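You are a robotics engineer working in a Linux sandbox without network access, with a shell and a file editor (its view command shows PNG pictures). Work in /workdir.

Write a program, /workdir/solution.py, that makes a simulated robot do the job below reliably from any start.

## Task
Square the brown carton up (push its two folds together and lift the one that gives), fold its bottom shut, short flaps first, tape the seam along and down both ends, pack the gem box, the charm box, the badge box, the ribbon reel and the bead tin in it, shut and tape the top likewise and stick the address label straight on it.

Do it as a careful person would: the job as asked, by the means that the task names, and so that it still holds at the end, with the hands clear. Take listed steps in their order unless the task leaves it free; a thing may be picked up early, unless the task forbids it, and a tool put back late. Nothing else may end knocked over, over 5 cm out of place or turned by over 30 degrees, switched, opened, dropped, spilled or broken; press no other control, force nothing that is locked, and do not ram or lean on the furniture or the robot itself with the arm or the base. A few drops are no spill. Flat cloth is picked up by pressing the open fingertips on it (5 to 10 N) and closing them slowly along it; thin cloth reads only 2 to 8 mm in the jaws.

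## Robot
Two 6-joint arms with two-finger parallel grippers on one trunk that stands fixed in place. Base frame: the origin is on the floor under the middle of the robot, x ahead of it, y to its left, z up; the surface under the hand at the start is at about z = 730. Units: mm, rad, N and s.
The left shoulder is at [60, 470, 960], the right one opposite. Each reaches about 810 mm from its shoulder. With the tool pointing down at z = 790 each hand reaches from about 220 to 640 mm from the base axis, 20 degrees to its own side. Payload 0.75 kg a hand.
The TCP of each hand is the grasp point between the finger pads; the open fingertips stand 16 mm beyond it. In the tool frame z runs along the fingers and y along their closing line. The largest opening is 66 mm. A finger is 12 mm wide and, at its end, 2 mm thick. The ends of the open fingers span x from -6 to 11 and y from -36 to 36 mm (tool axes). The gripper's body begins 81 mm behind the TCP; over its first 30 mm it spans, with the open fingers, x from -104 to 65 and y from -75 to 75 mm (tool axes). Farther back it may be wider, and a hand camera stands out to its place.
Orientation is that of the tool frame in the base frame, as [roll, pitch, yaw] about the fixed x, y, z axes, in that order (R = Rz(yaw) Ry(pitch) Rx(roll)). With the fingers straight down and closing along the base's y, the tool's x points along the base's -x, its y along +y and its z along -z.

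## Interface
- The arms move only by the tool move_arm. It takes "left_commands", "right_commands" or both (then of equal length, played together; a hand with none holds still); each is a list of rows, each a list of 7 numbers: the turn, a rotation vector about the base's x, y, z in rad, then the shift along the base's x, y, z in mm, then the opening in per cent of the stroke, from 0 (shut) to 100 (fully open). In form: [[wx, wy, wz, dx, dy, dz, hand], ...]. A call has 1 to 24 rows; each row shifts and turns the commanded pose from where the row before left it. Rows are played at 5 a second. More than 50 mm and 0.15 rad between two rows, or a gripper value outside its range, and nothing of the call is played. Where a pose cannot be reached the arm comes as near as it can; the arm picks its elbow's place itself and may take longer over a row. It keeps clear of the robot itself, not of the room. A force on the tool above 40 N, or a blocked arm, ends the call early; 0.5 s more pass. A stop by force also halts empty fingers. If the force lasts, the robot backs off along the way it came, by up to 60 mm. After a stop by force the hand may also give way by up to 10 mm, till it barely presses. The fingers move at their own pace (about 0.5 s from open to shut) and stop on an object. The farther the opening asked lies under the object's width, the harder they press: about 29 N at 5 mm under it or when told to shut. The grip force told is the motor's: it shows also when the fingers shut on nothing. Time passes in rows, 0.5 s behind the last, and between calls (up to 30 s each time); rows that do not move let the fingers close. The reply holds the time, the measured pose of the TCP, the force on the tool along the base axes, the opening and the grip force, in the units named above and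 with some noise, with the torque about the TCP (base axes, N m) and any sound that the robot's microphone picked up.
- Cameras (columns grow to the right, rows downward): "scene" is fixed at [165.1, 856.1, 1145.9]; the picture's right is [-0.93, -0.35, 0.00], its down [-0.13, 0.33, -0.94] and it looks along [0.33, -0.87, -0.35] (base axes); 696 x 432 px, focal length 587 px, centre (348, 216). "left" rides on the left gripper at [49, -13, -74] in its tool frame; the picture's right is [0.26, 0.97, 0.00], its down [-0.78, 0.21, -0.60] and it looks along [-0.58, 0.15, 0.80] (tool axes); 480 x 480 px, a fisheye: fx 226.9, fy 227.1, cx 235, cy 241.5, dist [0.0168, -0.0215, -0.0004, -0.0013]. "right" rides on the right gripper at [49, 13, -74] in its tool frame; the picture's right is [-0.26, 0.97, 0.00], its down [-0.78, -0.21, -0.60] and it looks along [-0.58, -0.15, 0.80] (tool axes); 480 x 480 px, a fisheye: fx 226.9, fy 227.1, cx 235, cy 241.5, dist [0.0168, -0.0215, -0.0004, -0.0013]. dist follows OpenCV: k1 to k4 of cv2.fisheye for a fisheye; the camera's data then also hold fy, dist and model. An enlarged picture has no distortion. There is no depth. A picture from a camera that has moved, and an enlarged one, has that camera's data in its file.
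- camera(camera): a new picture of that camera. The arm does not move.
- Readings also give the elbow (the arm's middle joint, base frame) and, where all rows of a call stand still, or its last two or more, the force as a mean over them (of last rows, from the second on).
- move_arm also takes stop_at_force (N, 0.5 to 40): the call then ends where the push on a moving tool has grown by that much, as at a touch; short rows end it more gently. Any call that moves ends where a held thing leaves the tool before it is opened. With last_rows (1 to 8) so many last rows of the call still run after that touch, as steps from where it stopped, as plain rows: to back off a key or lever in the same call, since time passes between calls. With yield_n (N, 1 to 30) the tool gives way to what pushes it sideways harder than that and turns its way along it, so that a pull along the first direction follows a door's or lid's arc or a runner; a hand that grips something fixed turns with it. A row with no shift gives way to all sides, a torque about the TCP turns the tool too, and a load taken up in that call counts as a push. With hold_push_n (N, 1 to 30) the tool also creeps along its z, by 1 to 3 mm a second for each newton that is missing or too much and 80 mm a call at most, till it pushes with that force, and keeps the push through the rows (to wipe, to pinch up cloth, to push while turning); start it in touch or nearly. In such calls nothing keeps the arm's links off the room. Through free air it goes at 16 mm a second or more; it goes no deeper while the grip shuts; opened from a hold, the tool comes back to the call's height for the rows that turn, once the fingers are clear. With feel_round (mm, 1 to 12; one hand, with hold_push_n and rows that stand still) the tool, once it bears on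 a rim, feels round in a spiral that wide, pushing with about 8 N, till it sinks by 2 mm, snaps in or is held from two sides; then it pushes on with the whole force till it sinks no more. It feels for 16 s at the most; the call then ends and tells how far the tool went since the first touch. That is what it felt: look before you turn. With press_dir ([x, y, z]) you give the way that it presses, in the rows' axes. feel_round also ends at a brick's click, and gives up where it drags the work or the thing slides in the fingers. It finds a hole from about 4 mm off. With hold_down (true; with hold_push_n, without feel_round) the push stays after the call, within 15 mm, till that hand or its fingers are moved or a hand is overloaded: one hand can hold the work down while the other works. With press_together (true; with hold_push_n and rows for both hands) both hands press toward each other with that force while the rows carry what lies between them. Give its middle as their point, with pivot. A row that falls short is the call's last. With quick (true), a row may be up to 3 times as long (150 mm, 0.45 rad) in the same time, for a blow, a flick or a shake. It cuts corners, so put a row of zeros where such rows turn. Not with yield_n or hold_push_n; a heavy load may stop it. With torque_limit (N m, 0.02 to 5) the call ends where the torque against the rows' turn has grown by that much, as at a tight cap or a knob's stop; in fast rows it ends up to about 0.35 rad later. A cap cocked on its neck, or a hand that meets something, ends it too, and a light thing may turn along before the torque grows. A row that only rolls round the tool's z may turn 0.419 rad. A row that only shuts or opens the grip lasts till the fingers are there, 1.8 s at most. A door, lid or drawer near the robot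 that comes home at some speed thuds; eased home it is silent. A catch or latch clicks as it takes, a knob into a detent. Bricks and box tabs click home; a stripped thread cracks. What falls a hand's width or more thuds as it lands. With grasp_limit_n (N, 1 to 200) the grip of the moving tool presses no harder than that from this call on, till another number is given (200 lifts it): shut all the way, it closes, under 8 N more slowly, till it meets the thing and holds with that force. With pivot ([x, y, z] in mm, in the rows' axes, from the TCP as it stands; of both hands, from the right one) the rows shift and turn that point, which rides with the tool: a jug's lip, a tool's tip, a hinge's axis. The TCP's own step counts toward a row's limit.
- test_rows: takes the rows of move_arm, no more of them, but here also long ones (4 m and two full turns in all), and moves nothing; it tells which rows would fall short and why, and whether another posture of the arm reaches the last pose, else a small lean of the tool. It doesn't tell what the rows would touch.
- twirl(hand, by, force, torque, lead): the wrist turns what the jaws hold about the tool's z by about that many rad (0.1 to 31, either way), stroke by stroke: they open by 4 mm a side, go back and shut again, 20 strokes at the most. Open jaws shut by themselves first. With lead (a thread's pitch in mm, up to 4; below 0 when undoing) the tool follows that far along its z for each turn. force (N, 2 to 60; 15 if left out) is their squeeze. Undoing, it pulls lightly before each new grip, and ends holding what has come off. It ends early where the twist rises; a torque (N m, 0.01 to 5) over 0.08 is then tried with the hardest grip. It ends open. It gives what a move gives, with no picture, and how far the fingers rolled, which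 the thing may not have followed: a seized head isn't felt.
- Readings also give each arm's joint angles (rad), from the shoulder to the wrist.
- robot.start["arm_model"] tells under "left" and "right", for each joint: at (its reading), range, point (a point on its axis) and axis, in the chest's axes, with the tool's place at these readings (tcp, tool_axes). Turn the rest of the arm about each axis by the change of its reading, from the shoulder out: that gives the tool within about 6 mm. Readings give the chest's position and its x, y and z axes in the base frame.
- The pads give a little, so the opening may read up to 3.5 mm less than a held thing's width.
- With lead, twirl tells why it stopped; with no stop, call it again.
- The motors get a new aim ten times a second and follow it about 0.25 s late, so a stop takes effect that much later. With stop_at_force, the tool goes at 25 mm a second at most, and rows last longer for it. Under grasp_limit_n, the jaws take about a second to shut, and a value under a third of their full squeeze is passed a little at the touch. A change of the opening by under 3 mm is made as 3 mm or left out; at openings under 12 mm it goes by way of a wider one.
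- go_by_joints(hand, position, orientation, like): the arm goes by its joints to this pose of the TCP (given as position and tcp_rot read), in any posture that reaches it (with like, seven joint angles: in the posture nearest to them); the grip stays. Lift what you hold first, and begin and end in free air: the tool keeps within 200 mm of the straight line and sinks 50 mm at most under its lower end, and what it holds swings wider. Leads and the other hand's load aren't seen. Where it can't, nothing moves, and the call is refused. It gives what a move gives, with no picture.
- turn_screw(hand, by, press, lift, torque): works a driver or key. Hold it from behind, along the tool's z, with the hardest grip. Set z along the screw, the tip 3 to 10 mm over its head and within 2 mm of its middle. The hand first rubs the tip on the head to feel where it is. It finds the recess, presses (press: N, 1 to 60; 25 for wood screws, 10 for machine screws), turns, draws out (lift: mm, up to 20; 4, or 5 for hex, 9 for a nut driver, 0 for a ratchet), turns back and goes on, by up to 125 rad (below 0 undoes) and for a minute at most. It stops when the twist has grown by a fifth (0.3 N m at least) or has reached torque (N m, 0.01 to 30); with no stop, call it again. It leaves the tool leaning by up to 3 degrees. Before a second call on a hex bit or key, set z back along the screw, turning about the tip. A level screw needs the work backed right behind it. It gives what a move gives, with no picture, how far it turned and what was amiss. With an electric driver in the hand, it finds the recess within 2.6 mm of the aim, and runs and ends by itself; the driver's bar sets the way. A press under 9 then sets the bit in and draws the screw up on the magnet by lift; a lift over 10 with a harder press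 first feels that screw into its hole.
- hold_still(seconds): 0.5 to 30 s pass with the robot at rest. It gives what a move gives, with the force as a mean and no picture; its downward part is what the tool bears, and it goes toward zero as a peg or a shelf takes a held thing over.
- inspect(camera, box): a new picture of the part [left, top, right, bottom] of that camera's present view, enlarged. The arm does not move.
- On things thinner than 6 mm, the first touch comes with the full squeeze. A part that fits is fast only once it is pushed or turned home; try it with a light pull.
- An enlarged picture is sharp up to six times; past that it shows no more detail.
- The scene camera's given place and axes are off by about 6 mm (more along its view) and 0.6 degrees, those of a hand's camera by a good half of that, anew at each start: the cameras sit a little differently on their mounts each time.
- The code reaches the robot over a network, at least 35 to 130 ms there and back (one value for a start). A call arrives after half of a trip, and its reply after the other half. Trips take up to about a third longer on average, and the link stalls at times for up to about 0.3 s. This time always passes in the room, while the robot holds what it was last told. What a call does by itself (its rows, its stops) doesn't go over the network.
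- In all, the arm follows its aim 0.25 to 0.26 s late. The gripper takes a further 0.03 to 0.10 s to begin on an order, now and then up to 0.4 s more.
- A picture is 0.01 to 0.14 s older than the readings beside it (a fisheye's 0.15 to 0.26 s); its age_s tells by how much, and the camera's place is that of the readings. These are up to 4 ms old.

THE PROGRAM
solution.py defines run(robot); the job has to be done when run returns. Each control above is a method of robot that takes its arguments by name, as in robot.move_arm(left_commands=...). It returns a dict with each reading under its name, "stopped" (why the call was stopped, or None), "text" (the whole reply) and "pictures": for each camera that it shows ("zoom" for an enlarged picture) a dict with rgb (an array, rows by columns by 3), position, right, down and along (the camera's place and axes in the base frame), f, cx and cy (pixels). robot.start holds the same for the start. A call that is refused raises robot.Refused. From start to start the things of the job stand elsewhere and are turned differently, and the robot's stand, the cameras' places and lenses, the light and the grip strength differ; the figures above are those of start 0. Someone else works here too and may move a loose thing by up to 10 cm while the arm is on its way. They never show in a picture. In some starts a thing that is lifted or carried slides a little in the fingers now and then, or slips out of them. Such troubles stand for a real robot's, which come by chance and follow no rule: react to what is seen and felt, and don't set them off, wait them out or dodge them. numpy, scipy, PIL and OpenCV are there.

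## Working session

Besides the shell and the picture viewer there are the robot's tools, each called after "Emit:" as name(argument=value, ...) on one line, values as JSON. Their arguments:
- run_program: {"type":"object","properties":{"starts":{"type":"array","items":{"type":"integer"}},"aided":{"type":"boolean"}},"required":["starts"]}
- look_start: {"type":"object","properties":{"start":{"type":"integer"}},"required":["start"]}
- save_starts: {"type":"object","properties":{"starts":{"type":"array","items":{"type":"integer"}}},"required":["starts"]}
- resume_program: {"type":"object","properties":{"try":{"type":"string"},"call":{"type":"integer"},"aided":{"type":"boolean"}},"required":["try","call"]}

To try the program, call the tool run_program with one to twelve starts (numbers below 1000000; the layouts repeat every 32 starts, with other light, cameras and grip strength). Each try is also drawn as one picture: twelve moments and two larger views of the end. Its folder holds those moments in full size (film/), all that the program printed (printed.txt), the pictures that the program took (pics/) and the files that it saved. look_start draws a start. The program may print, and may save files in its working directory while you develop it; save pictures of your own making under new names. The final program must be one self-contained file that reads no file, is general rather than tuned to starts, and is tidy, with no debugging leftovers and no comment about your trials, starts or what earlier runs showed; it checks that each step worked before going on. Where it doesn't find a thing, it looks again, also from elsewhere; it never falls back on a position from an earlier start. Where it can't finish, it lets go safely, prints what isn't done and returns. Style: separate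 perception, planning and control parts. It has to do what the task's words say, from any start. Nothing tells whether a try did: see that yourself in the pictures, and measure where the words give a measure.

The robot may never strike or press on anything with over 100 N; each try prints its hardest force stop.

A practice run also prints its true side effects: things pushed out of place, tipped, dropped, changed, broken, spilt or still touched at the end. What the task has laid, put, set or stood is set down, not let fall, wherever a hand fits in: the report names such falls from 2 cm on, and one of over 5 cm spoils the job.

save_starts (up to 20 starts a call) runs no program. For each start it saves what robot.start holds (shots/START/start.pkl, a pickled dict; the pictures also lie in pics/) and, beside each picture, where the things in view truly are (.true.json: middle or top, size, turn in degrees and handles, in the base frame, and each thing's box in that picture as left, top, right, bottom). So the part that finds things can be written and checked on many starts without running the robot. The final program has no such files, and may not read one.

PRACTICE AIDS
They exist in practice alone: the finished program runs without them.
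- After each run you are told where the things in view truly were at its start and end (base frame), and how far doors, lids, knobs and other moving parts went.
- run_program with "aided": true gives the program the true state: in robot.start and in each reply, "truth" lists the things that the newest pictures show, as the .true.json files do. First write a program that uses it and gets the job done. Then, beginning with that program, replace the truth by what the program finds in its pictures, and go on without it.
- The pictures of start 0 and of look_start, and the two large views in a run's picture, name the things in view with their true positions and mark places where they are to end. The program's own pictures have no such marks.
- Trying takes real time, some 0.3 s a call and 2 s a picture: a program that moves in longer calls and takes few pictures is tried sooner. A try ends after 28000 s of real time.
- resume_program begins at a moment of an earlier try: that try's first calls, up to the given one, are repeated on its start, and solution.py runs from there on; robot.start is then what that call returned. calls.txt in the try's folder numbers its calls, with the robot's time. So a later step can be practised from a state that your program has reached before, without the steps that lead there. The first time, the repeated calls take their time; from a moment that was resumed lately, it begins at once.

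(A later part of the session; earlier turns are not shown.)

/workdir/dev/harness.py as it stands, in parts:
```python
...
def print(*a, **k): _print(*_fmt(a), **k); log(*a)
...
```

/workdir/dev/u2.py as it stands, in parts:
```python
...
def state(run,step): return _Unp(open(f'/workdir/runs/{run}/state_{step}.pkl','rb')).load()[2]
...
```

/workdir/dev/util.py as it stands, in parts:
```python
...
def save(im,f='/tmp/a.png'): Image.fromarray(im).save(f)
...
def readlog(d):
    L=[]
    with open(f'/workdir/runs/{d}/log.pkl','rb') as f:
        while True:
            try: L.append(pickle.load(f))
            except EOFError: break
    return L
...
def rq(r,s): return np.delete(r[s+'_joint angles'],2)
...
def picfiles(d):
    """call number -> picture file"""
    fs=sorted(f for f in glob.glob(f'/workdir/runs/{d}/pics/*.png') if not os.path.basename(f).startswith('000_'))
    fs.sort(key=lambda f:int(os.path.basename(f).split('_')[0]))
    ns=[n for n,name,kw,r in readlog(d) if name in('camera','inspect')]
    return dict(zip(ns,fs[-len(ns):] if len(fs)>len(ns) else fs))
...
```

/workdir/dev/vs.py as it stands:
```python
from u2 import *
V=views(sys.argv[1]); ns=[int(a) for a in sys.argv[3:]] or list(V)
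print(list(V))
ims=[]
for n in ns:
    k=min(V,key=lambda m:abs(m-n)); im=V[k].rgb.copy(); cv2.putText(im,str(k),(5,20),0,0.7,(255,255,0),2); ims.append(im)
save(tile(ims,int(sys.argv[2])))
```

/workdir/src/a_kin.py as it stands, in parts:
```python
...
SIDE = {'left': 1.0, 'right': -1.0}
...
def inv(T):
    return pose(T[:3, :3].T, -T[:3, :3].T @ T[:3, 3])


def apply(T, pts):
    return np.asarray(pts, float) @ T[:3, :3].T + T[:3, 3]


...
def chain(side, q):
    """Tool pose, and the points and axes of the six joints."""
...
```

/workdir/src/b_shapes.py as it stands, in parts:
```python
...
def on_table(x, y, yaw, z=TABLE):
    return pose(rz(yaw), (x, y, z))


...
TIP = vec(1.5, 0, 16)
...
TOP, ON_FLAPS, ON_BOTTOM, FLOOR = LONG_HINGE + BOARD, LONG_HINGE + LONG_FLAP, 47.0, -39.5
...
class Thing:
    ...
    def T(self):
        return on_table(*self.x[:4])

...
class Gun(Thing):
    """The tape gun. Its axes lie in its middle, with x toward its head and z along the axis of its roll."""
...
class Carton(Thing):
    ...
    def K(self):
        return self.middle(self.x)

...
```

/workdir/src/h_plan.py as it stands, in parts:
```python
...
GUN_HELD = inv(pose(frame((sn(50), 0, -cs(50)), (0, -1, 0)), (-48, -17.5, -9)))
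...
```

```bash
cd /workdir; cat runs/088_start20/log.txt | cut -c1-220 | head -70; cat dev/util.py | head -80
```

```text
[79] == survey 79 (cpu 13) [503 156   0   2]
[79]    table 733.2 E 349 gun [ 556.5 -177.3] label [ 627.1 -335.4  -24.9] shares [8.7 9.5 9.4 8.5 6.6 9.5 9.5 9.6]
[85] carton [502 156  -1 733   2   0   0   0   0   0] 0.92 err [5.5 2.7 3.1] -0.6 | BBF=0 BTF=0 BW=178 FBF=0 FTF=0 LBF=0 LTF=0 LW=2 RBF=-0 RTF=-0 RW=2
[97] carton [497 154   0 733   2   0   0   0   0   0] 0.96 err [0.1 0.7 3.2] -0.2 | BBF=0 BTF=0 BW=178 FBF=0 FTF=0 LBF=0 LTF=0 LW=2 RBF=-0 RTF=-0 RW=2
[109] carton [494 154   4 733   2   0   0   0   0   0] 0.96 err [-3.2  1.3  3.1] 3.8 | BBF=0 BTF=0 BW=178 FBF=0 FTF=0 LBF=0 LTF=0 LW=2 RBF=-0 RTF=-0 RW=2
[121] carton [494 153   4 733   2   0   0   0   0   0] 0.96 err [-3.2 -0.5  3.2] 4.0 | BBF=0 BTF=0 BW=178 FBF=0 FTF=0 LBF=0 LTF=0 LW=2 RBF=-0 RTF=-0 RW=2
[140]    ledge -0.71 -2.0 6.54 [-111.2  -11.6    9.4]
[146]    ledge -0.71 0.0 -3.67 [-120.3   -9.7   -0.8]
[153]    ledge -0.71 -1.3 -0.8 [-114.1   -6.3    2. ]
[168] carton [496 151   6 734  85   2   1   0   6   0] 0.86 err [2.5 3.4 3.4] 0.3 | BBF=-0 BTF=0 BW=94 FBF=-0 FTF=0 LBF=0 LTF=0 LW=86 RBF=1 RTF=-0 RW=86
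[169] == square 169 (cpu 4) [496 151   6  85]
[169] spot [413 -30 150  -6  31  25  -4  45   1  51  62  89]
[169] carry right 21.86
[190] carton [411 -28 149 734  88   1  -4   4   1 121] 0.86 err [3.2 5.6 4.4] -0.7 | BBF=-0 BTF=0 BW=94 FBF=-0 FTF=0 LBF=0 LTF=0 LW=86 RBF=1 RTF=-0 RW=86
[191] == stand 191 (cpu 5) [411 -28 149  88]
[191] spot [413 -30 150  -6  31  24  -4  45   1  51  62  89]
[201]    pinch [19.0, 18.0]
[202]  [456.0, 32.0, 851.0] 157.0 90 BBF=-13 BW=95 FBF=-8 LBF=71 LW=85 RBF=76 RTF=-0 RW=85
[210] carton [418 -40 156 734  88  85  85  -6   0 121] 0.77 err [5.3 2.2 3.7] 0.8 | BBF=-7 BTF=0 BW=92 FBF=-1 FTF=0 LBF=65 LTF=0 LW=88 RBF=72 RTF=-0 RW=88
[219]    near [ 9 -8] [ 16 -14] [ 19 -21] [12 -6] [-5.7 12.4 -5.4]
[219] a long flap catches on the short ones; backing off
[219]      at [219] shut_carton:2129 fold_long_flaps:2023
[232] NOT SEEN carton
[235] NOT SEEN carton
[238] NOT SEEN carton
[241] NOT SEEN carton
[244] NOT SEEN carton
[247] NOT SEEN carton
[250] NOT SEEN carton
[253] NOT SEEN carton
[256] NOT SEEN carton
[259] NOT SEEN carton
[262] NOT SEEN carton
[265] NOT SEEN carton
[268] NOT SEEN carton
[271] NOT SEEN carton
[274] NOT SEEN carton
[274] the carton is nowhere to be seen; backing off
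[274]      at [274] shut_carton:2125 find_carton:1775 find:1765 seek:1757
[285] NOT SEEN carton
[288] NOT SEEN carton
[291] NOT SEEN carton
[294] NOT SEEN carton
[297] NOT SEEN carton
[300] NOT SEEN carton
[303] NOT SEEN carton
[306] NOT SEEN carton
[309] NOT SEEN carton
[312] NOT SEEN carton
[315] NOT SEEN carton
[318] NOT SEEN carton
[321] NOT SEEN carton
[324] NOT SEEN carton
[327] NOT SEEN carton
[327] the carton is nowhere to be seen; backing off
[327]      at [327] shut_carton:2125 find_carton:1775 find:1765 seek:1757
[338] NOT SEEN carton
[341] NOT SEEN carton
[344] NOT SEEN carton
[347] NOT SEEN carton
[350] NOT SEEN carton
[353] NOT SEEN carton
[356] NOT SEEN carton
[359] NOT SEEN carton
[362] NOT SEEN carton
[365] NOT SEEN carton
[368] NOT SEEN carton
[371] NOT SEEN carton
[374] NOT SEEN carton
[377] NOT SEEN carton
import json,glob,pickle,os,sys
exec(open('/workdir/dev/kin.py').read()); exec(open('/workdir/dev/cam.py').read())
from PIL import Image
def loadpic(f):
    f=f[:-4] if f.endswith('.png') else f
    d=json.load(open(f+'.json')); d['rgb']=np.array(Image.open(f+'.png').convert('RGB')); return d
def truth(i):
    T={}
    for c in ('scene','left','right'):
        for t in json.load(open(f'/workdir/shots/{i}/pics/000_{c}.true.json'))['things']: T[t['name']]=t
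    return T
def save(im,f='/tmp/a.png'): Image.fromarray(im).save(f)
def grid(ims,cols):
    h=max(m.shape[0] for m in ims); w=max(m.shape[1] for m in ims)
    W=np.zeros((h*((len(ims)+cols-1)//cols),w*cols,3),np.uint8)
    for i,m in enumerate(ims):
        if m.ndim==2: m=np.dstack([m]*3)
        W[(i//cols)*h:(i//cols)*h+m.shape[0],(i%cols)*w:(i%cols)*w+m.shape[1]]=m
    return W
def poly(im,v,pts,col=(0,255,0),closed=True,s=1):
    pts=np.asarray(pts,float)
    if closed: pts=np.vstack([pts,pts[:1]])
    q=np.vstack([np.linspace(a,b,12) for a,b in zip(pts[:-1],pts[1:])])
    px=(v.project(q)+0.5)*s-0.5
    cv2.polylines(im,[np.round(px*16).astype(np.int32)],False,col,1,cv2.LINE_AA,4)
def readlog(d):
    L=[]
    with open(f'/workdir/runs/{d}/log.pkl','rb') as f:
        while True:
            try: L.append(pickle.load(f))
            except EOFError: break
    return L
def rpose(r,s): return pose(Rotation.from_euler('xyz',r[s+'_tcp_rot']).as_matrix(),r[s+'_position'])
def rq(r,s): return np.delete(r[s+'_joint angles'],2)
def torques(s,r):
    T,pts,ax=chain(s,rq(r,s)); F=np.array(r[s+'_force']); M=np.array(r[s+'_torque'])
    return np.array([a@(np.cross((T[:3,3]-p)/1000,F)+M) for p,a in zip(pts,ax)])
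np.set_printoptions(precision=3,suppress=True,linewidth=200)
def picfiles(d):
    """call number -> picture file"""
    fs=sorted(f for f in glob.glob(f'/workdir/runs/{d}/pics/*.png') if not os.path.basename(f).startswith('000_'))
    fs.sort(key=lambda f:int(os.path.basename(f).split('_')[0]))
    ns=[n for n,name,kw,r in readlog(d) if name in('camera','inspect')]
    return dict(zip(ns,fs[-len(ns):] if len(fs)>len(ns) else fs))
def ortho(v,z,xr,yr,s=2.0,gridstep=20):
    xs=np.arange(xr[1],xr[0],-1/s); ys=np.arange(yr[1],yr[0],-1/s)
    X,Y=np.meshgrid(xs,ys,indexing='ij'); P=np.dstack([X,Y,np.full_like(X,z)])
    px=v.project(P).astype(np.float32); im=cv2.remap(v.rgb,px[...,0],px[...,1],cv2.INTER_CUBIC)
    if gridstep:
        for x in np.arange(math.ceil(xr[0]/gridstep)*gridstep,xr[1],gridstep):
            r=int((xr[1]-x)*s); im[r:r+1,::4]=(0,255,0); cv2.putText(im,str(int(x)),(2,r-2),0,0.35,(255,255,0),1)
        for y in np.arange(math.ceil(yr[0]/gridstep)*gridstep,yr[1],gridstep):
            c=int((yr[1]-y)*s); im[::4,c:c+1]=(0,255,0); cv2.putText(im,str(int(y)),(c+2,10),0,0.35,(255,255,0),1)
    return im
```

```bash
cd /workdir/dev; cat > r1.py <<'EOF'
from u2 import *
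run=sys.argv[1]; a,b=int(sys.argv[2]),int(sys.argv[3]); K=on_table(*map(float,sys.argv[4].split(',')))
c=state(run,'survey'); L=readlog(run)
for n,name,kw,r in L:
    if a<=n<=b and name in('move_arm','go_by_joints'):
        out=[n]
        for s in SIDE:
            if s+'_commands' in kw:
                q=rq(r,s); T=chain(s,q+c.arm[s].offsets)[0]
                p=apply(inv(K)@T@GUN_HELD,Gun.ROLLER) if s=='right' else apply(inv(K)@T,TIP)
                out+=[s[0],len(kw[s+'_commands']),np.round(p-(0,0,TOP),1),np.round(np.array(r[s+'_force'])@K[:3,:3]),round(r[s+'_width'],1)]
        print(*out,[l for l in r['text'].split('\n') if l.startswith('heard')])
EOF
python3 r1.py 088_start2 401 430 422,-66,146,852; echo; grep -n "gun\|far\|top \|near" ../runs/088_start0/log.txt | cut -c1-160; grep -n "gun\|far\|top \|near" ../runs/088_start3/log.txt | cut -c1-160
```

```text
401 r 3 [-346.7   89.1 -171.9] [ 0.  0. -1.] 22.0 []
402 r 14 [-347.6   91.    29. ] [  0.  -0. -12.] 21.6 []
403 r 18 [-155.1   -2.7   43.8] [  5.  15. -12.] 22.0 []
406 l 1 [64.2 -4.6  7.6] [-5.  2.  8.] 50.4 []
407 r 8 [-141.7    3.   -42. ] [-0.  0.  0.] 21.6 []
408 r 2 [-137.6    4.4  -45.6] [ 8. 14. -9.] 21.6 []
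409 r 2 [-138.     5.1  -45.5] [ 9. 15. -9.] 21.6 []
410 r 2 [-142.6    2.6  -46.3] [-10. -17.  -1.] 21.6 []
411 r 4 [-111.    2.  -45.] [-14. -16.  -0.] 22.4 []
412 r 10 [-104.4   -1.3    7.1] [ 2. 13. -8.] 22.4 ['heard: rip, rip']
413 r 16 [-116.8   16.2   -1. ] [ -9. -16.  -0.] 21.6 []
414 r 17 [-89.4  21.6   6.8] [-11. -15.   2.] 23.2 []
415 l 1 [65.9 -0.5  5.8] [ 2. -0. -6.] 50.4 []
416 l 12 [ 146.6 -105.6   74.7] [-8.  6. -1.] 0.0 []
417 r 24 [17.1 17.1  3. ] [-6. 12. -8.] 21.6 ['heard: snap']
418 r 21 [51.4  8.3 17.5] [-16.   9.  -4.] 23.2 []
419 []
420 l 8 [   9.3 -151.8  244.9] [11. -2. -1.] 0.0 []
421 []
422 l 10 [ -6.4 -75.3  43.4] [16. -1. -1.] 0.0 []
423 l 3 [ -7.8 -55.   11.3] [-2. -0.  4.] 0.0 []
424 l 4 [ -0.4 -57.4 -25. ] [ 1. -1.  9.] 0.0 []
425 r 24 [127.    4.7   9.2] [-7.  9.  1.] 22.0 []
426 r 5 [128.3   1.9   6.9] [1. 0. 6.] 22.0 []
427 r 3 [79.4  2.8  7.3] [ 6. -9. -1.] 22.0 []
428 r 8 [73.8 -5.6 -5.7] [ 4. -3. 13.] 23.6 []
429 r 14 [72.8 -4.7 -5.4] [ 3. -3. 13.] 23.6 []
430 r 3 [117.3  -9.7  -9.5] [ 4. -6.  6.] 24.8 []

2:[79]    table 732.2 E 295 gun [ 504.9 -327. ] label [ 533.9 -496.1    5.5] shares [ 8.4  9.1 10.   9.8  9.6  9.4  9.9  9.1]
18:[203]    near [ 1 -3] [ 1 -1] [-1  2] [0 1] [0.1 0.2 1.9]
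21:[227] tape gun [ 506 -327    2  731] 0.96 err [6.6 4.1] 0.0
22:[231] tape gun [ 503 -329    2  734] 0.71 err [3.7 2.4] -0.0
23:[236] gun width 21.8
24:[240]    gun 0.88 [ 5.6 -2.  -0.3]
25:[245] far [-109.3   -3.3   -3.9]
31:[252] top [92.   6.5 57.3]
34:[261] near [100.8  -8.   26. ]
38:[300]    near [-3  0] [ 0 -3] [ 2 -7] [-1  2] [ 1.5 -0.7  2.3]
41:[324] tape gun [ 515 -327    2  731] 0.90 err [7.9 3.7] 0.7
42:[328] tape gun [ 512 -328    1  734] 0.63 err [4.7 2.6] -0.1
43:[333] gun width 21.9
44:[337]    gun 0.72 [-5.5 -1.4  3.2]
45:[341] far [-110.4   -4.3   -5.5]
50:[348] top [92.7  7.2 55.3]
54:[357] near [111.1   7.6  -0. ]
120:[689]    near [ 1 -2] [0 0] [-2  2] [-1  2] [ 0.1 -1.2  2.3]
123:[713] tape gun [ 521 -327    1  732] 0.91 err [7.6 3.5] 0.5
124:[717] tape gun [ 517 -328    1  734] 0.64 err [4.4 2.7] -0.4
125:[722] gun width 21.9
126:[726]    gun 0.89 [ 0.2 -2.1  2.2]
128:[732] far [-109.7   -0.9   -0.6]
133:[739] top [94.2  4.8 57.2]
136:[748] near [107.4   0.5   6.1]
148:[828]    label on top [-5.9 30.1  0.2]
2:[79]    table 729.1 E 241 gun [ 452.5 -330. ] label [ 591.2 -507.6   23.8] shares [9.5 8.8 9.8 8.7 9.3 8.6 9.2 8.4]
14:[183]    [183] STOP left hand out of reach, approached as far as the arm can: row 1 (row 1: the arm can't take that pose from this posture; short by 0 <stand
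22:[236]    near [ 1 -3] [ 1 -2] [0 0] [0 2] [ 2.  -0.3  2.6]
25:[260] tape gun [ 454 -330    2  728] 0.97 err [4.6 0.6] 0.2
26:[264] tape gun [ 451 -331    2  728] 0.79 err [1.6 0.3] 0.3
27:[269] gun width 21.8
28:[273]    gun 0.97 [-10.9  -0.2   5.8]
30:[279] far [-109.3   -4.5    2.3]
35:[286] top [94.3  5.8 57.5]
39:[295] near [111.9   2.9   5.6]
104:[631]    near [ 2 -3] [ 1 -2] [0 1] [-1  2] [ 0.9 -1.2  2.3]
107:[655] tape gun [ 460 -334    1  727] 0.98 err [5.6 0.6] 0.3
108:[659] tape gun [ 457 -335    1  728] 0.81 err [2.5 0.3] 0.0
109:[664] gun width 21.8
110:[668]    gun 0.98 [-4.6 -0.6  2.2]
112:[674] far [-108.6   -0.8   -5.2]
117:[681] top [92.9  6.2 51.6]
121:[690] near [107.4   1.4   1.4]
133:[766]    label on top [-4.9 32.4  0.6]
```

```bash
cd /workdir/dev; python3 vs.py 088_start2 3 372 405 446 458 461 464
```

```text
[7, 10, 13, 16, 19, 22, 25, 28, 31, 34, 37, 40, 44, 47, 50, 53, 56, 59, 62, 65, 68, 71, 74, 77, 82, 85, 94, 97, 106, 109, 167, 170, 173, 176, 215, 218, 221, 224, 233, 237, 246, 249, 258, 261, 298, 301, 318, 321, 338, 342, 369, 372, 375, 379, 392, 396, 405, 443, 446, 449, 452, 455, 458, 461, 464, 491, 494, 497, 501, 509, 541, 544, 571, 574, 582, 585, 612, 615, 623, 626, 629, 632, 659, 662]
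```

View /tmp/a.png

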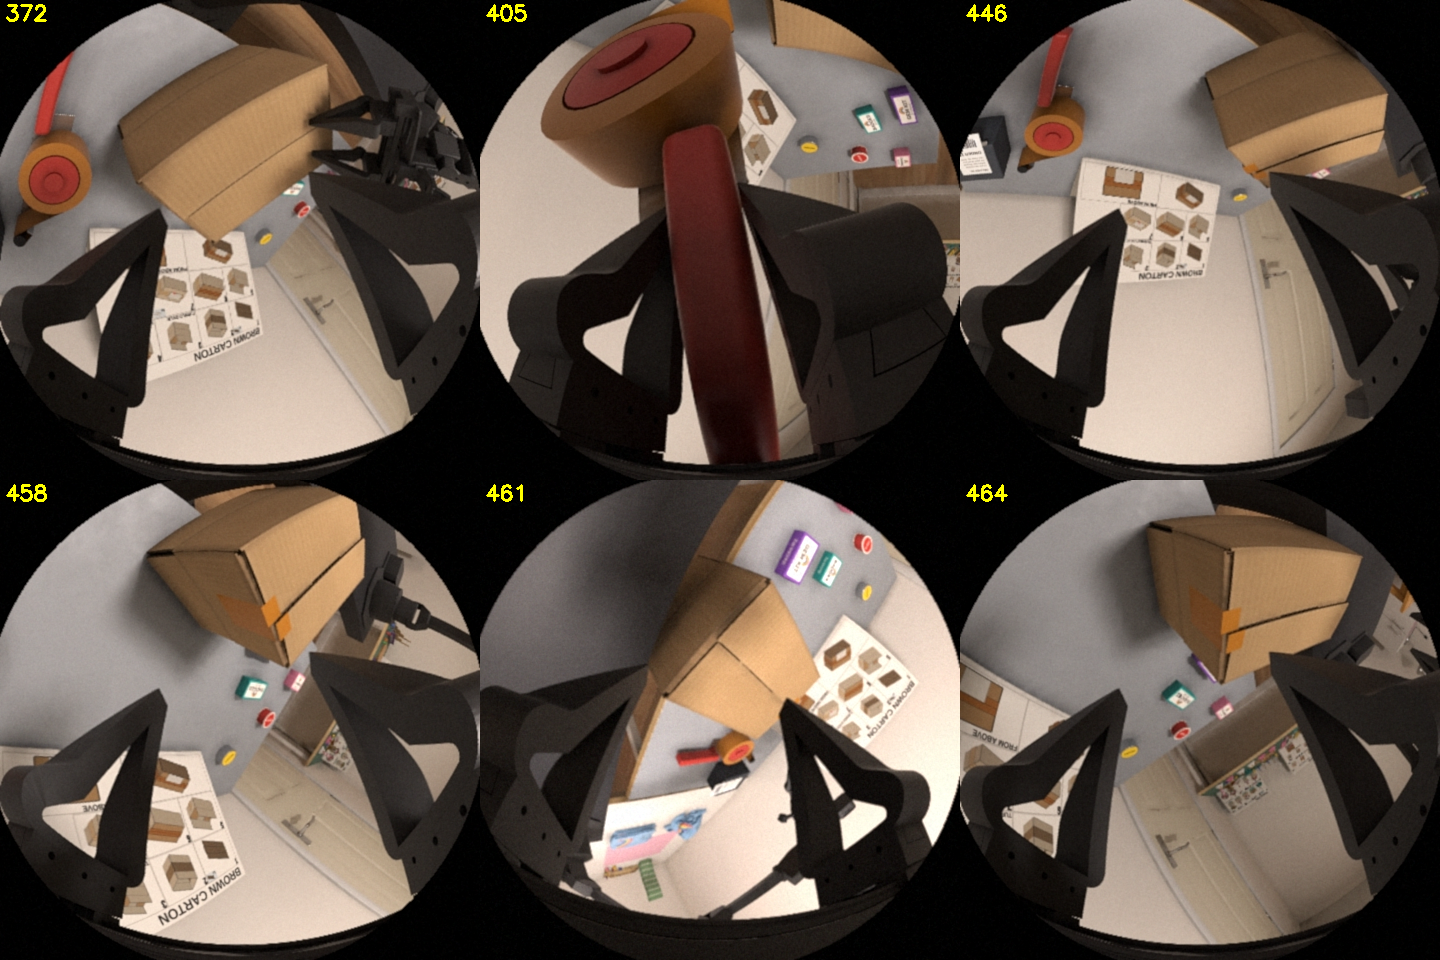

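```bash
cd /workdir/dev; cat > r2.py <<'EOF'
from u2 import *
run=sys.argv[1]; a,b=int(sys.argv[2]),int(sys.argv[3]); K=on_table(*map(float,sys.argv[4].split(',')))
c=state(run,'survey'); L=readlog(run)
for n,name,kw,r in L:
    if a<=n<=b and name in('move_arm','go_by_joints'):
        out=[n]
        for s in SIDE:
            if s+'_commands' in kw:
                q=rq(r,s); T=chain(s,q+c.arm[s].offsets)[0]
                p=apply(inv(K)@T,TIP)
                out+=[s[0],len(kw[s+'_commands']),np.round(p,1),np.round(np.array(r[s+'_force'])@K[:3,:3]),round(r[s+'_width'],1)]
        print(*out,[l for l in r['text'].split('\n') if l.startswith('heard')])
EOF
python3 r2.py 088_start20 191 204 411,-28,149,855;  python3 r2.py 088_start2 322 335 415,-60,143,852; python3 - <<'EOF'
from u2 import *
P=picfiles('088_start20'); print({k:v[-14:] for k,v in P.items() if 185<k<235})
ims=[np.array(Image.open(P[k]).convert('RGB')) for k in P if 185<k<235]
save(tile(ims,3))
EOF
```

```text
192 r 11 [-278.9  349.6  295.9] [-5. -6.  4.] 66.0 []
193 l 10 [171.   -3.1 149.1] [10. -5. -4.] 66.0 []
194 r 8 [-373.9  131.6  461.5] [ 7.  9. -2.] 66.0 []
195 []
196 r 14 [-172.7   -2.8  155.5] [ 3. 11. -2.] 66.0 []
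197 l 3 [170.4  -2.1  91.1] [-1. -1.  3.] 66.0 r 3 [-171.8   -0.1   87.6] [ -9. -18.   2.] 66.0 []
198 l 11 [118.    6.1  79.9] [19. -6.  1.] 65.0 r 11 [-132.9    0.8   83.4] [-14. -15.   4.] 65.0 []
199 l 15 [83.4 17.7 53.2] [ 3. -8. 38.] 64.0 r 15 [-130.9  -26.5   61.7] [-4.  9. 34.] 65.2 []
200 l 3 [76.4 16.  49.4] [-3. -4. 29.] 19.0 r 3 [-111.3  -34.8   54.6] [-2.  2. 29.] 18.0 []
203 l 3 [97.2 26.9 14.7] [-2. -1.  6.] 66.0 r 3 [-101.2  -25.6   10.9] [1. 1. 5.] 66.0 []
204 l 5 [ 97.4  27.3 137.5] [-0. -1. -5.] 66.0 r 5 [-96.6 -25.1 139.4] [ 7. 19. -5.] 66.0 []
323 r 10 [-287.8  290.7  295.6] [-5. -6.  5.] 66.0 []
324 l 11 [171.6  -2.9 151.1] [12. -5. -3.] 66.0 []
325 r 7 [-354.    99.2  421.9] [ 6.  7. -1.] 66.0 []
326 []
327 r 13 [-170.3   -0.5  149.6] [ 7. 17. -6.] 66.0 []
328 l 3 [171.7  -3.   90.5] [-1.  1.  4.] 66.0 r 3 [-171.9   -2.4   91.9] [-0. -2.  4.] 66.0 []
329 l 11 [120.4   3.5  79.6] [20. -4.  2.] 64.8 r 11 [-128.8   -0.9   82.3] [-10.  -6.   7.] 65.2 []
330 l 15 [94.2 19.6 15.4] [-3. -1.  7.] 66.0 r 15 [-104.4  -25.8   13.7] [-1. -1.  6.] 66.0 []
331 l 3 [98.3 21.7 11.9] [ 2. -3.  6.] 18.4 r 3 [-109.7  -23.1    9.9] [-0.  3.  5.] 18.4 []
334 l 3 [98.9 22.3  9. ] [ 0. -1.  4.] 66.0 r 3 [-109.5  -24.    10.7] [ 1.  1. -1.] 65.6 []
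335 l 5 [ 96.4  24.3 140.1] [18. -7. -6.] 66.0 r 5 [-96.6 -27.1 140.1] [-1.  0. -6.] 65.6 []
{186: 's/218_left.png', 190: '/222_right.png', 202: '/236_scene.png', 207: 's/241_left.png', 210: '/244_right.png', 228: 's/263_left.png', 232: '/268_right.png'}
```

View /tmp/a.png

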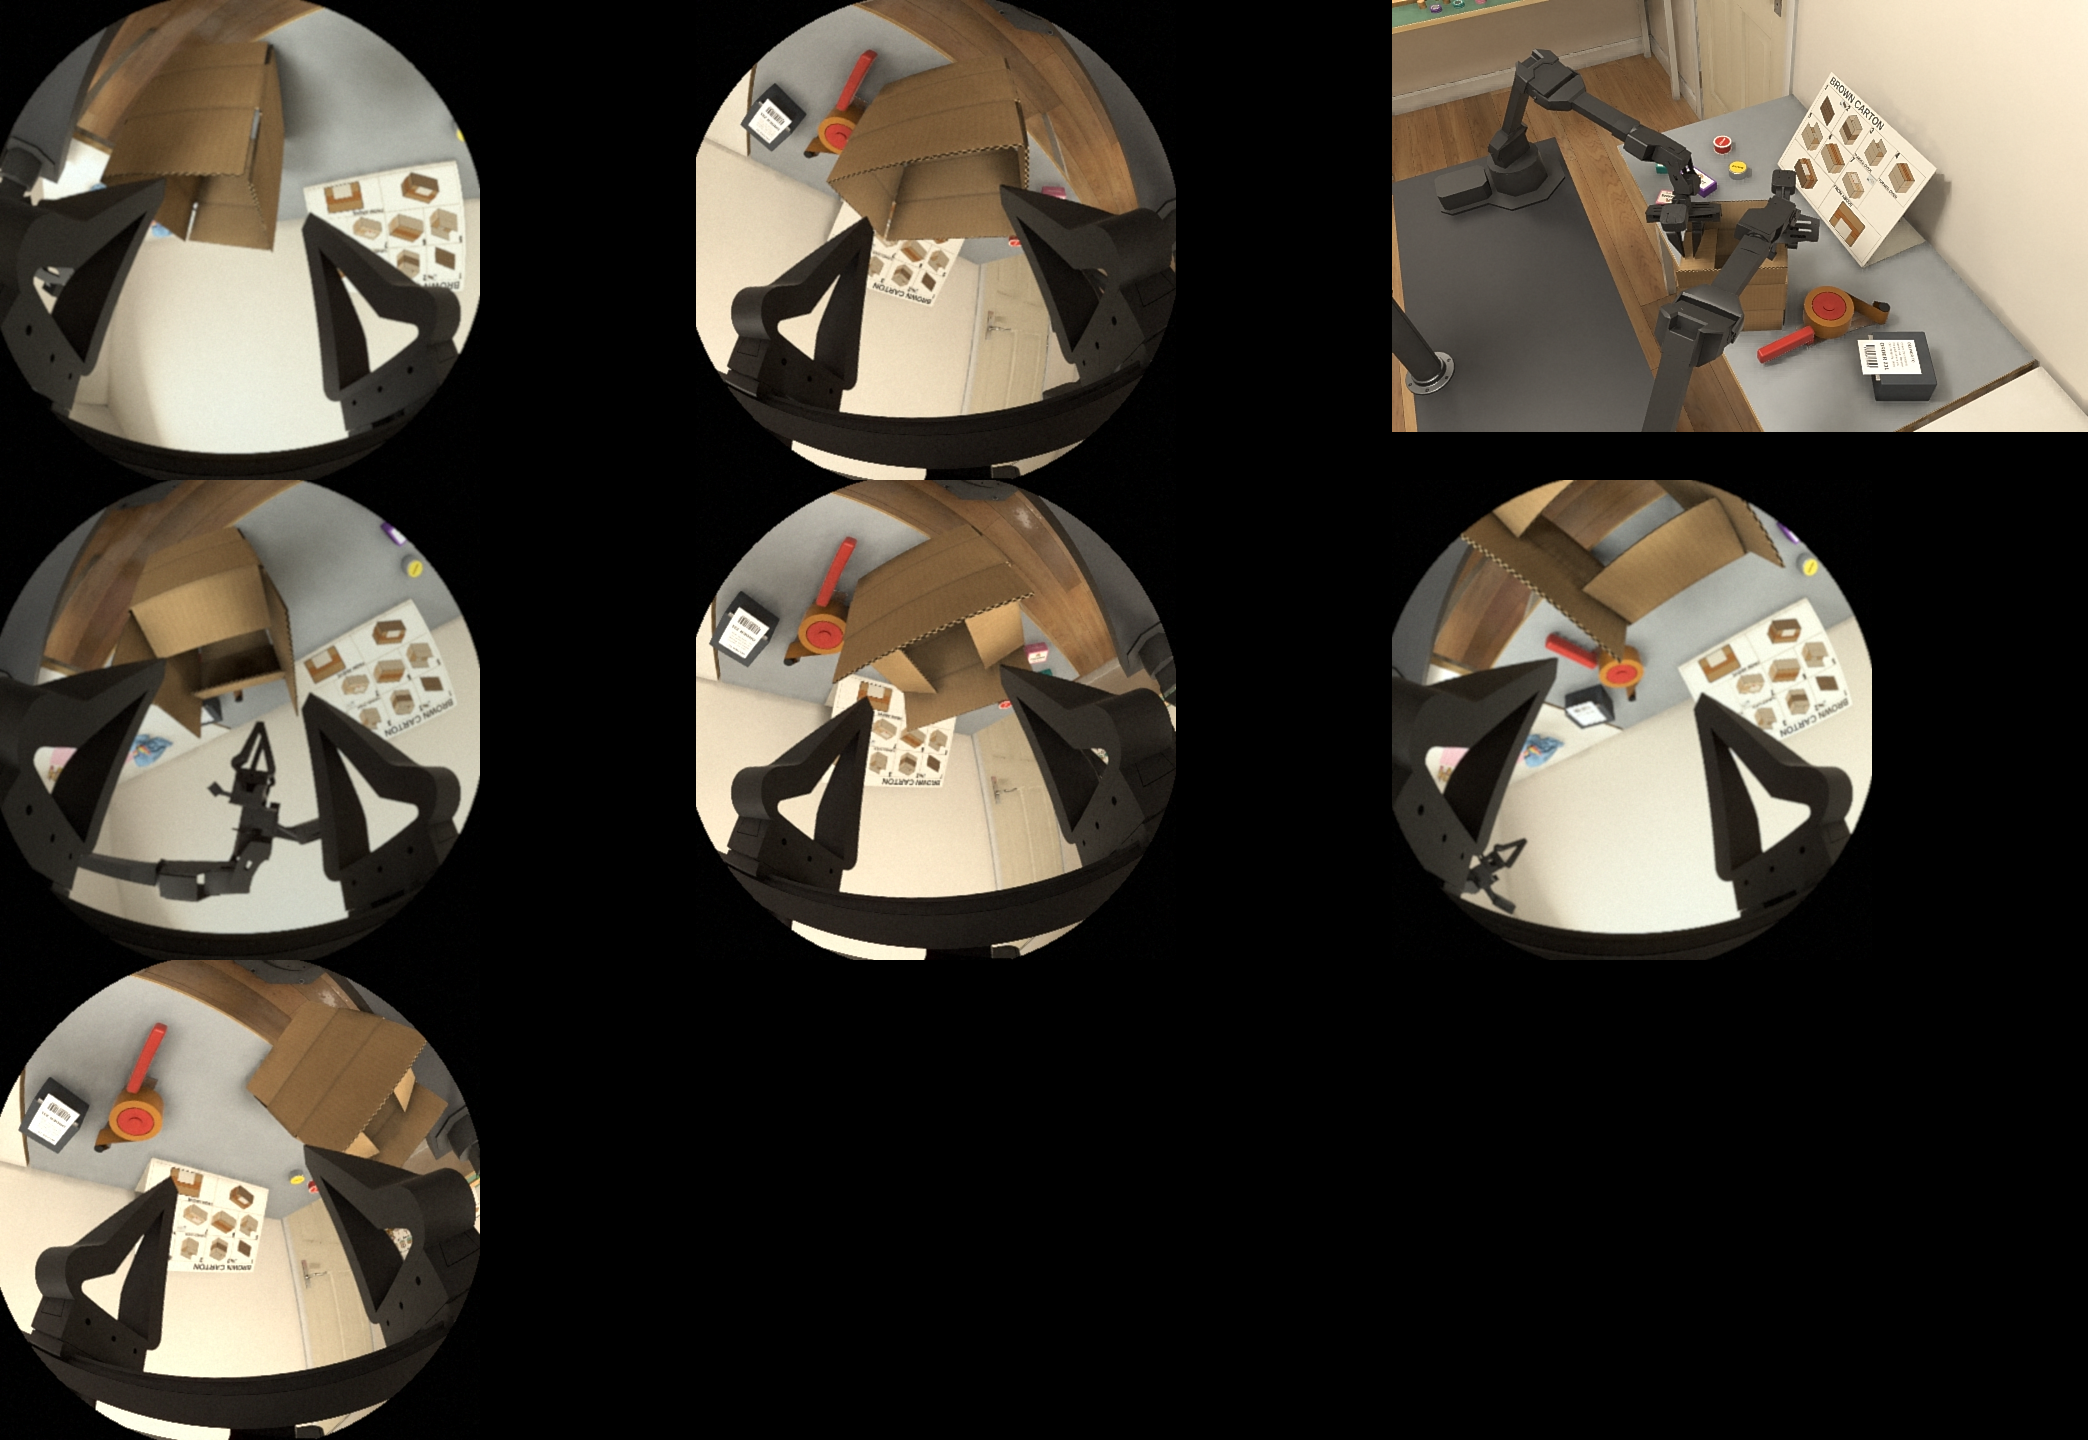

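```bash
cd /workdir; for r in 088_start0 088_start3; do echo $r; grep -v "NOT SEEN" runs/$r/log.txt | grep -i "carton \[\|pinch\|BW=\|==\|spot\|carry\|turn" | sed 's/ FTF=[-0-9]*//; s/ BTF=[-0-9]*//' | cut -c1-175 | head -60; done
```

```text
088_start0
[79] == survey 79 (cpu 13) [399   6  20   2]
[85] carton [398   6  19 732   2   0   0   0   0   0] 0.95 err [4.4 1.8 1.6] -0.5 | BBF=0 BW=178 FBF=0 LBF=0 LTF=0 LW=2 RBF=-0 RTF=-0 RW=2
[98] carton [482  45   2 732   2   0   0   0   0   0] 0.94 err [3.7 2.4 2.2] 0.3 | BBF=0 BW=178 FBF=0 LBF=0 LTF=0 LW=2 RBF=-0 RTF=-0 RW=2
[110] carton [487  46   1 733   2   0   0   0   0   0] 0.95 err [3.  3.2 2.8] 0.0 | BBF=0 BW=178 FBF=0 LBF=0 LTF=0 LW=2 RBF=-0 RTF=-0 RW=2
[149] carton [487  44   1 733  86   0   3   1   5   0] 0.83 err [1.9 4.1 2.4] -0.3 | BBF=0 BW=94 FBF=0 LBF=1 LTF=0 LW=86 RBF=1 RTF=-0 RW=86
[150] == square 150 (cpu 4) [487  44   1  86]
[150] spot [413 -60 144  48  69  23  31  23  33  41  52  66]
[150] carry left -3.87
[173] carton [416 -58 145 733  82   0   1   0   3 121] 0.75 err [3.9 3.3 2.8] 0.6 | BBF=0 BW=97 FBF=-0 LBF=1 LTF=0 LW=83 RBF=1 RTF=-0 RW=83
[174] == stand 174 (cpu 3) [416 -58 145  82]
[183]    pinch [17.3, 18.6]
[184]  [370.0, -132.0, 851.0] -29.0 90 BBF=1 BW=95 LBF=156 LTF=0 LW=85 RBF=154 RTF=-0 RW=85
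[194] carton [417 -66 148 732  88  85  85  -3   4 121] 0.63 err [4.2 3.9 2.4] 0.2 | BBF=1 BW=93 FBF=-1 LBF=97 LTF=0 LW=87 RBF=98 RTF=-0 RW=87
[224] carton [422 -68 148 733  93  90  90  90  88 121] 0.63 err [5.9 7.1 2.6] -0.7 | BBF=90 BW=89 FBF=90 LBF=92 LTF=-0 LW=91 RBF=91 RTF=-0 RW=87
[279] carton [417 -81 153 732  91  90  90  85  86 121] 0.65 err [2.9 2.9 2.2] 0.2 | BBF=90 BW=89 FBF=90 LBF=90 LTF=-0 LW=91 RBF=90 RTF=-0 RW=91
[321] carton [420 -79 152 732  90  90  90  89  88 121] 0.68 err [5.1 5.4 1.9] -0.7 | BBF=90 BW=89 FBF=90 LBF=90 LTF=-0 LW=91 RBF=90 RTF=-0 RW=91
[375] carton [416 -86 155 732  91  90  90  85  85 121] 0.64 err [4.1 2.6 2.5] 0.3 | BBF=90 BW=89 FBF=90 LBF=90 LTF=-0 LW=91 RBF=90 RTF=-0 RW=91
[388] == tape 388 (cpu 8) [416 -86 155  91]
[388] turn [411. -41. 100.] -6.13
[418] carton [409 -39  70 732  91   1   1  -2   3  47] 0.79 err [5.5 4.2 2.3] 0.6 | BBF=90 BW=90 FBF=90 LBF=90 LTF=0 LW=91 RBF=90 RTF=-0 RW=90
[419] == turn 419 (cpu 4) [409 -39  70  91]
[419] spot [372  30 153  22  40  22  15  66]
[419] carry left 25.29
[437] carton [374  31 153 732  87   0  -1  -1   1  47] 0.81 err [3.5 3.3 2.3] 0.4 | BBF=90 BW=90 FBF=90 LBF=90 LTF=0 LW=90 RBF=90 RTF=-0 RW=90
[460] carton [373  32 153 732  88  -1  -2   1   2  47] 0.83 err [3.7 3.4 2.3] 0.4 | BBF=90 BW=90 FBF=90 LBF=90 LTF=0 LW=90 RBF=90 RTF=-0 RW=90
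[492] carton [377  30 153 732  85   0   0   1   2  47] 0.90 err [3.6 4.2 2.3] -0.0 | BBF=90 BW=90 FBF=90 LBF=90 LTF=0 LW=90 RBF=90 RTF=-0 RW=90
[527] carton [377  31 153 732  85   0   0   1   3  47] 0.84 err [3.7 4.6 2.4] -0.1 | BBF=90 BW=90 FBF=90 LBF=90 LTF=0 LW=90 RBF=90 RTF=-0 RW=90
[569] carton [376  30 153 732  86   0   0  -1   2  47] 0.78 err [4.1 3.4 2.4] 0.0 | BBF=90 BW=90 FBF=90 LBF=90 LTF=0 LW=90 RBF=90 RTF=-0 RW=90
[594] carton [374  32 154 732  88  -1  -1   0   2  47] 0.90 err [4.9 2.7 2.4] 0.7 | BBF=90 BW=90 FBF=90 LBF=90 LTF=0 LW=90 RBF=90 RTF=-0 RW=90
[625] carton [374  32 153 732  88  -1  -1   0   5  47] 0.86 err [4.1 3.9 2.4] 0.3 | BBF=90 BW=90 FBF=90 LBF=90 LTF=0 LW=90 RBF=90 RTF=-0 RW=90
[638] == pack 638 (cpu 5) [374  32 153  88]
[644] carton [377  31 153 732  86  -1   0  -1   2  47] 0.86 err [4.3 4.  2. ] 0.1 | BBF=90 BW=90 FBF=90 LBF=90 LTF=0 LW=90 RBF=90 RTF=-0 RW=90
[644] spot [425 -60 144  60  58  26  33  42  51  23  23  60]
[644] carry right 59.98
[660] carton [419 -55 145 733  88  -2   0   1   1  47] 0.81 err [4.7 3.2 2.6] 0.1 | BBF=90 BW=90 FBF=90 LBF=90 LTF=0 LW=90 RBF=90 RTF=-0 RW=90
[669]    pinch [17.8, 17.8]
[670]  [372.0, -127.0, 777.0] 146.0 90 BW=90 LTF=156 LW=90 RTF=155 RW=90
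[680] carton [419 -61 146 732  89  85  85   0   0  47] 0.67 err [4.1 2.9 2.2] 0.5 | BBF=90 BW=90 FBF=90 LBF=90 LTF=90 LW=90 RBF=90 RTF=88 RW=90
[710] carton [420 -63 147 732  90  90  90  90  90  47] 0.78 err [5.  2.9 1.9] 0.3 | BBF=90 BW=90 FBF=90 LBF=90 LTF=93 LW=90 RBF=90 RTF=92 RW=90
[766] carton [419 -70 150 733  89  90  89  85  86  47] 0.72 err [3.  2.4 2.7] 0.7 | BBF=90 BW=89 FBF=90 LBF=90 LTF=91 LW=91 RBF=90 RTF=91 RW=91
[773] == tape2 773 (cpu 3) [419 -70 150  89]
[803] carton [420 -71 150 731  89  90  90  84  85  47] 0.64 err [3.9 1.6 1.4] 0.6 | BBF=90 BW=89 FBF=90 LBF=90 LTF=91 LW=91 RBF=90 RTF=91 RW=91
[828] carton [425 -80 150 732  89  90  89  82  86  47] 0.75 err [3.4 1.8 2.5] 0.4 | BBF=90 BW=90 FBF=90 LBF=90 LTF=90 LW=90 RBF=90 RTF=90 RW=90
[829] == label 829 (cpu 1) [425 -80 150  89]
088_start3
[79] == survey 79 (cpu 14) [386  59  -5   2]
[85] carton [386  59  -6 729   2   0   0   0   0   0] 0.97 err [ 1.5  0.1 -0.8] 0.3 | BBF=0 BW=178 FBF=0 LBF=0 LTF=0 LW=2 RBF=-0 RTF=-0 RW=2
[97] carton [471   5 -13 729   2   0   0   0   0   0] 0.93 err [ 95.5 -19.7   5.1] -7.2 | BBF=0 BW=178 FBF=0 LBF=0 LTF=0 LW=2 RBF=-0 RTF=-0 RW=2
[110] carton [476   9  -7 729   2   0   0   0   0   0] 0.98 err [ 96.7 -15.4   5.1] -1.5 | BBF=0 BW=178 FBF=0 LBF=0 LTF=0 LW=2 RBF=-0 RTF=-0 RW=2
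[122] carton [477  10  -7 729   2   0   0   0   0   0] 0.98 err [ 97.5 -14.2   5. ] -0.5 | BBF=0 BW=178 FBF=0 LBF=0 LTF=0 LW=2 RBF=-0 RTF=-0 RW=2
[170] carton [501  19  -9 729  88  -2   4   1   0   0] 0.64 err [ 0.3  1.8 -1.2] 0.8 | BBF=-1 BW=92 FBF=0 LBF=0 LTF=0 LW=88 RBF=1 RTF=0 RW=88
[171] == square 171 (cpu 6) [501  19  -9  88]
[171] spot [413 -60 144 102  50  25  41  24  34  40  50  67]
[171] carry left 16.4
[183]    [183] STOP left hand out of reach, approached as far as the arm can: row 1 (row 1: the arm can't take that pose from this posture; short by 0 <stand_for_shutting:1974
[194] carton [431 -62 150 730  87  -3  -3   1   2 121] 0.76 err [ 4.   0.7 -0.1] 0.3 | BBF=1 BW=93 FBF=1 LBF=-1 LTF=1 LW=87 RBF=1 RTF=0 RW=87
[194] carry right 54.66
[208] carton [415 -59 144 730  87  -2  -2   2   2 121] 0.90 err [ 3.   0.2 -0. ] -0.1 | BBF=1 BW=93 FBF=1 LBF=-1 LTF=1 LW=87 RBF=1 RTF=0 RW=87
[209] == stand 209 (cpu 4) [415 -59 144  87]
[217]    pinch [18.5, 18.8]
[218]  [375.0, -130.0, 851.0] -29.0 90 BBF=2 BW=95 FBF=-2 LBF=157 LTF=1 LW=85 RBF=152 RTF=0 RW=85
[227] carton [415 -64 146 730  88  85  85  -1   1 121] 0.81 err [ 2.8  0.2 -0.3] 0.3 | BBF=1 BW=93 FBF=-1 LBF=94 LTF=1 LW=87 RBF=95 RTF=0 RW=87
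[257] carton [422 -68 148 730  92  90  90  90  90 121] 0.80 err [ 3.9  1.6 -0.4] 0.6 | BBF=90 BW=88 FBF=90 LBF=92 LTF=1 LW=92 RBF=91 RTF=0 RW=87
[313] carton [421 -69 148 730  93  90  90  88  90 121] 0.76 err [ 3.6  0.8 -0.2] 0.1 | BBF=90 BW=88 FBF=90 LBF=90 LTF=1 LW=92 RBF=90 RTF=0 RW=92
[326] == tape 326 (cpu 3) [421 -69 148  93]
[326] turn [416. -24. 100.] 10.24
[356] carton [416 -21  69 729  88   0   0   0   1  47] 0.88 err [ 3.2  2.6 -0.8] 0.3 | BBF=90 BW=88 FBF=90 LBF=90 LTF=1 LW=92 RBF=90 RTF=0 RW=92
[357] == turn 357 (cpu 5) [416 -21  69  88]
[357] spot [408  45 129 112  59  24  23  51]
[357] carry left 45.98
[373] carton [410  44 129 730  87   0   0  -1   3  47] 0.85 err [ 3.4  0.6 -0.3] 0.1 | BBF=90 BW=88 FBF=90 LBF=90 LTF=1 LW=92 RBF=90 RTF=0 RW=92
[397] carton [409  44 129 730  88  -2   0  -1   4  47] 0.93 err [ 1.3  2.3 -0.3] 0.1 | BBF=90 BW=88 FBF=90 LBF=90 LTF=1 LW=92 RBF=90 RTF=0 RW=92
[432] carton [410  45 129 730  87   1  -1  -1   3  47] 0.99 err [ 2.1  2.9 -0.5] 0.2 | BBF=90 BW=88 FBF=90 LBF=90 LTF=1 LW=92 RBF=90 RTF=0 RW=92
[466] carton [409  45 129 729  87   1  -1  -1   2  47] 1.00 err [ 1.9  2.6 -0.7] 0.3 | BBF=90 BW=88 FBF=90 LBF=90 LTF=1 LW=92 RBF=90 RTF=0 RW=92
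[506] carton [410  44 129 730  87   1   0  -1   3  47] 0.82 err [ 2.9  1.1 -0.3] 0.2 | BBF=90 BW=88 FBF=90 LBF=90 LTF=1 LW=92 RBF=90 RTF=0 RW=92
[533] carton [410  44 129 730  88  -2   0  -1   4  47] 0.91 err [ 1.9  2.7 -0.2] 0.2 | BBF=90 BW=88 FBF=90 LBF=90 LTF=1 LW=92 RBF=90 RTF=0 RW=92
[567] carton [411  43 130 730  87  -1  -1  -1   3  47] 0.94 err [ 3.6  1.2 -0.4] 1.0 | BBF=90 BW=88 FBF=90 LBF=90 LTF=1 LW=92 RBF=90 RTF=0 RW=92
[579] == pack 579 (cpu 5) [411  43 130  87]
[585] carton [410  43 129 730  87  -2   0  -1   2  47] 0.88 err [ 3.1  0.3 -0.1] -0.0 | BBF=90 BW=88 FBF=90 LBF=90 LTF=1 LW=92 RBF=90 RTF=0 RW=92
[585] spot [425 -60 144 114  40  24  41  43  52  22  23  59]
[585] carry right 30.88
[602] carton [428 -56 144 730  87  -1  -1   0   1  47] 0.87 err [ 4.   0.9 -0.3] -0.0 | BBF=90 BW=88 FBF=90 LBF=90 LTF=1 LW=92 RBF=90 RTF=0 RW=92
[611]    pinch [19.6, 17.4]
[612]  [471.0, 4.0, 777.0] -33.0 90 BBF=90 BW=88 LBF=90 LTF=154 LW=92 RBF=90 RTF=157 RW=92
[622] carton [429 -58 147 730  88  85  85   0   0  47] 0.81 err [ 1.6  1.2 -0. ] 0.1 | BBF=90 BW=88 FBF=90 LBF=90 LTF=89 LW=92 RBF=90 RTF=90 RW=92
[652] carton [437 -61 149 730  88  90  90  90  91  47] 0.90 err [ 1.9  0.2 -0.1] -0.0 | BBF=90 BW=88 FBF=90 LBF=90 LTF=91 LW=92 RBF=90 RTF=90 RW=92
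[708] carton [440 -62 148 730  88  90  89  90  88  47] 0.82 err [ 1.3  0.8 -0.1] 0.2 | BBF=90 BW=88 FBF=90 LBF=90 LTF=90 LW=92 RBF=90 RTF=90 RW=92
[715] == tape2 715 (cpu 3) [440 -62 148  88]
[741] carton [441 -62 148 730  88  90  89  90  89  47] 0.67 err [ 2.   0.3 -0.5] 0.0 | BBF=90 BW=88 FBF=90 LBF=90 LTF=90 LW=92 RBF=90 RTF=90 RW=92
[766] carton [457 -81 151 730  88  90  89  89  87  47] 0.64 err [ 1.6  1.4 -0. ] -0.1 | BBF=90 BW=88 FBF=90 LBF=90 LTF=90 LW=92 RBF=90 RTF=90 RW=92
[767] == label 767 (cpu 1) [457 -81 151  88]
```

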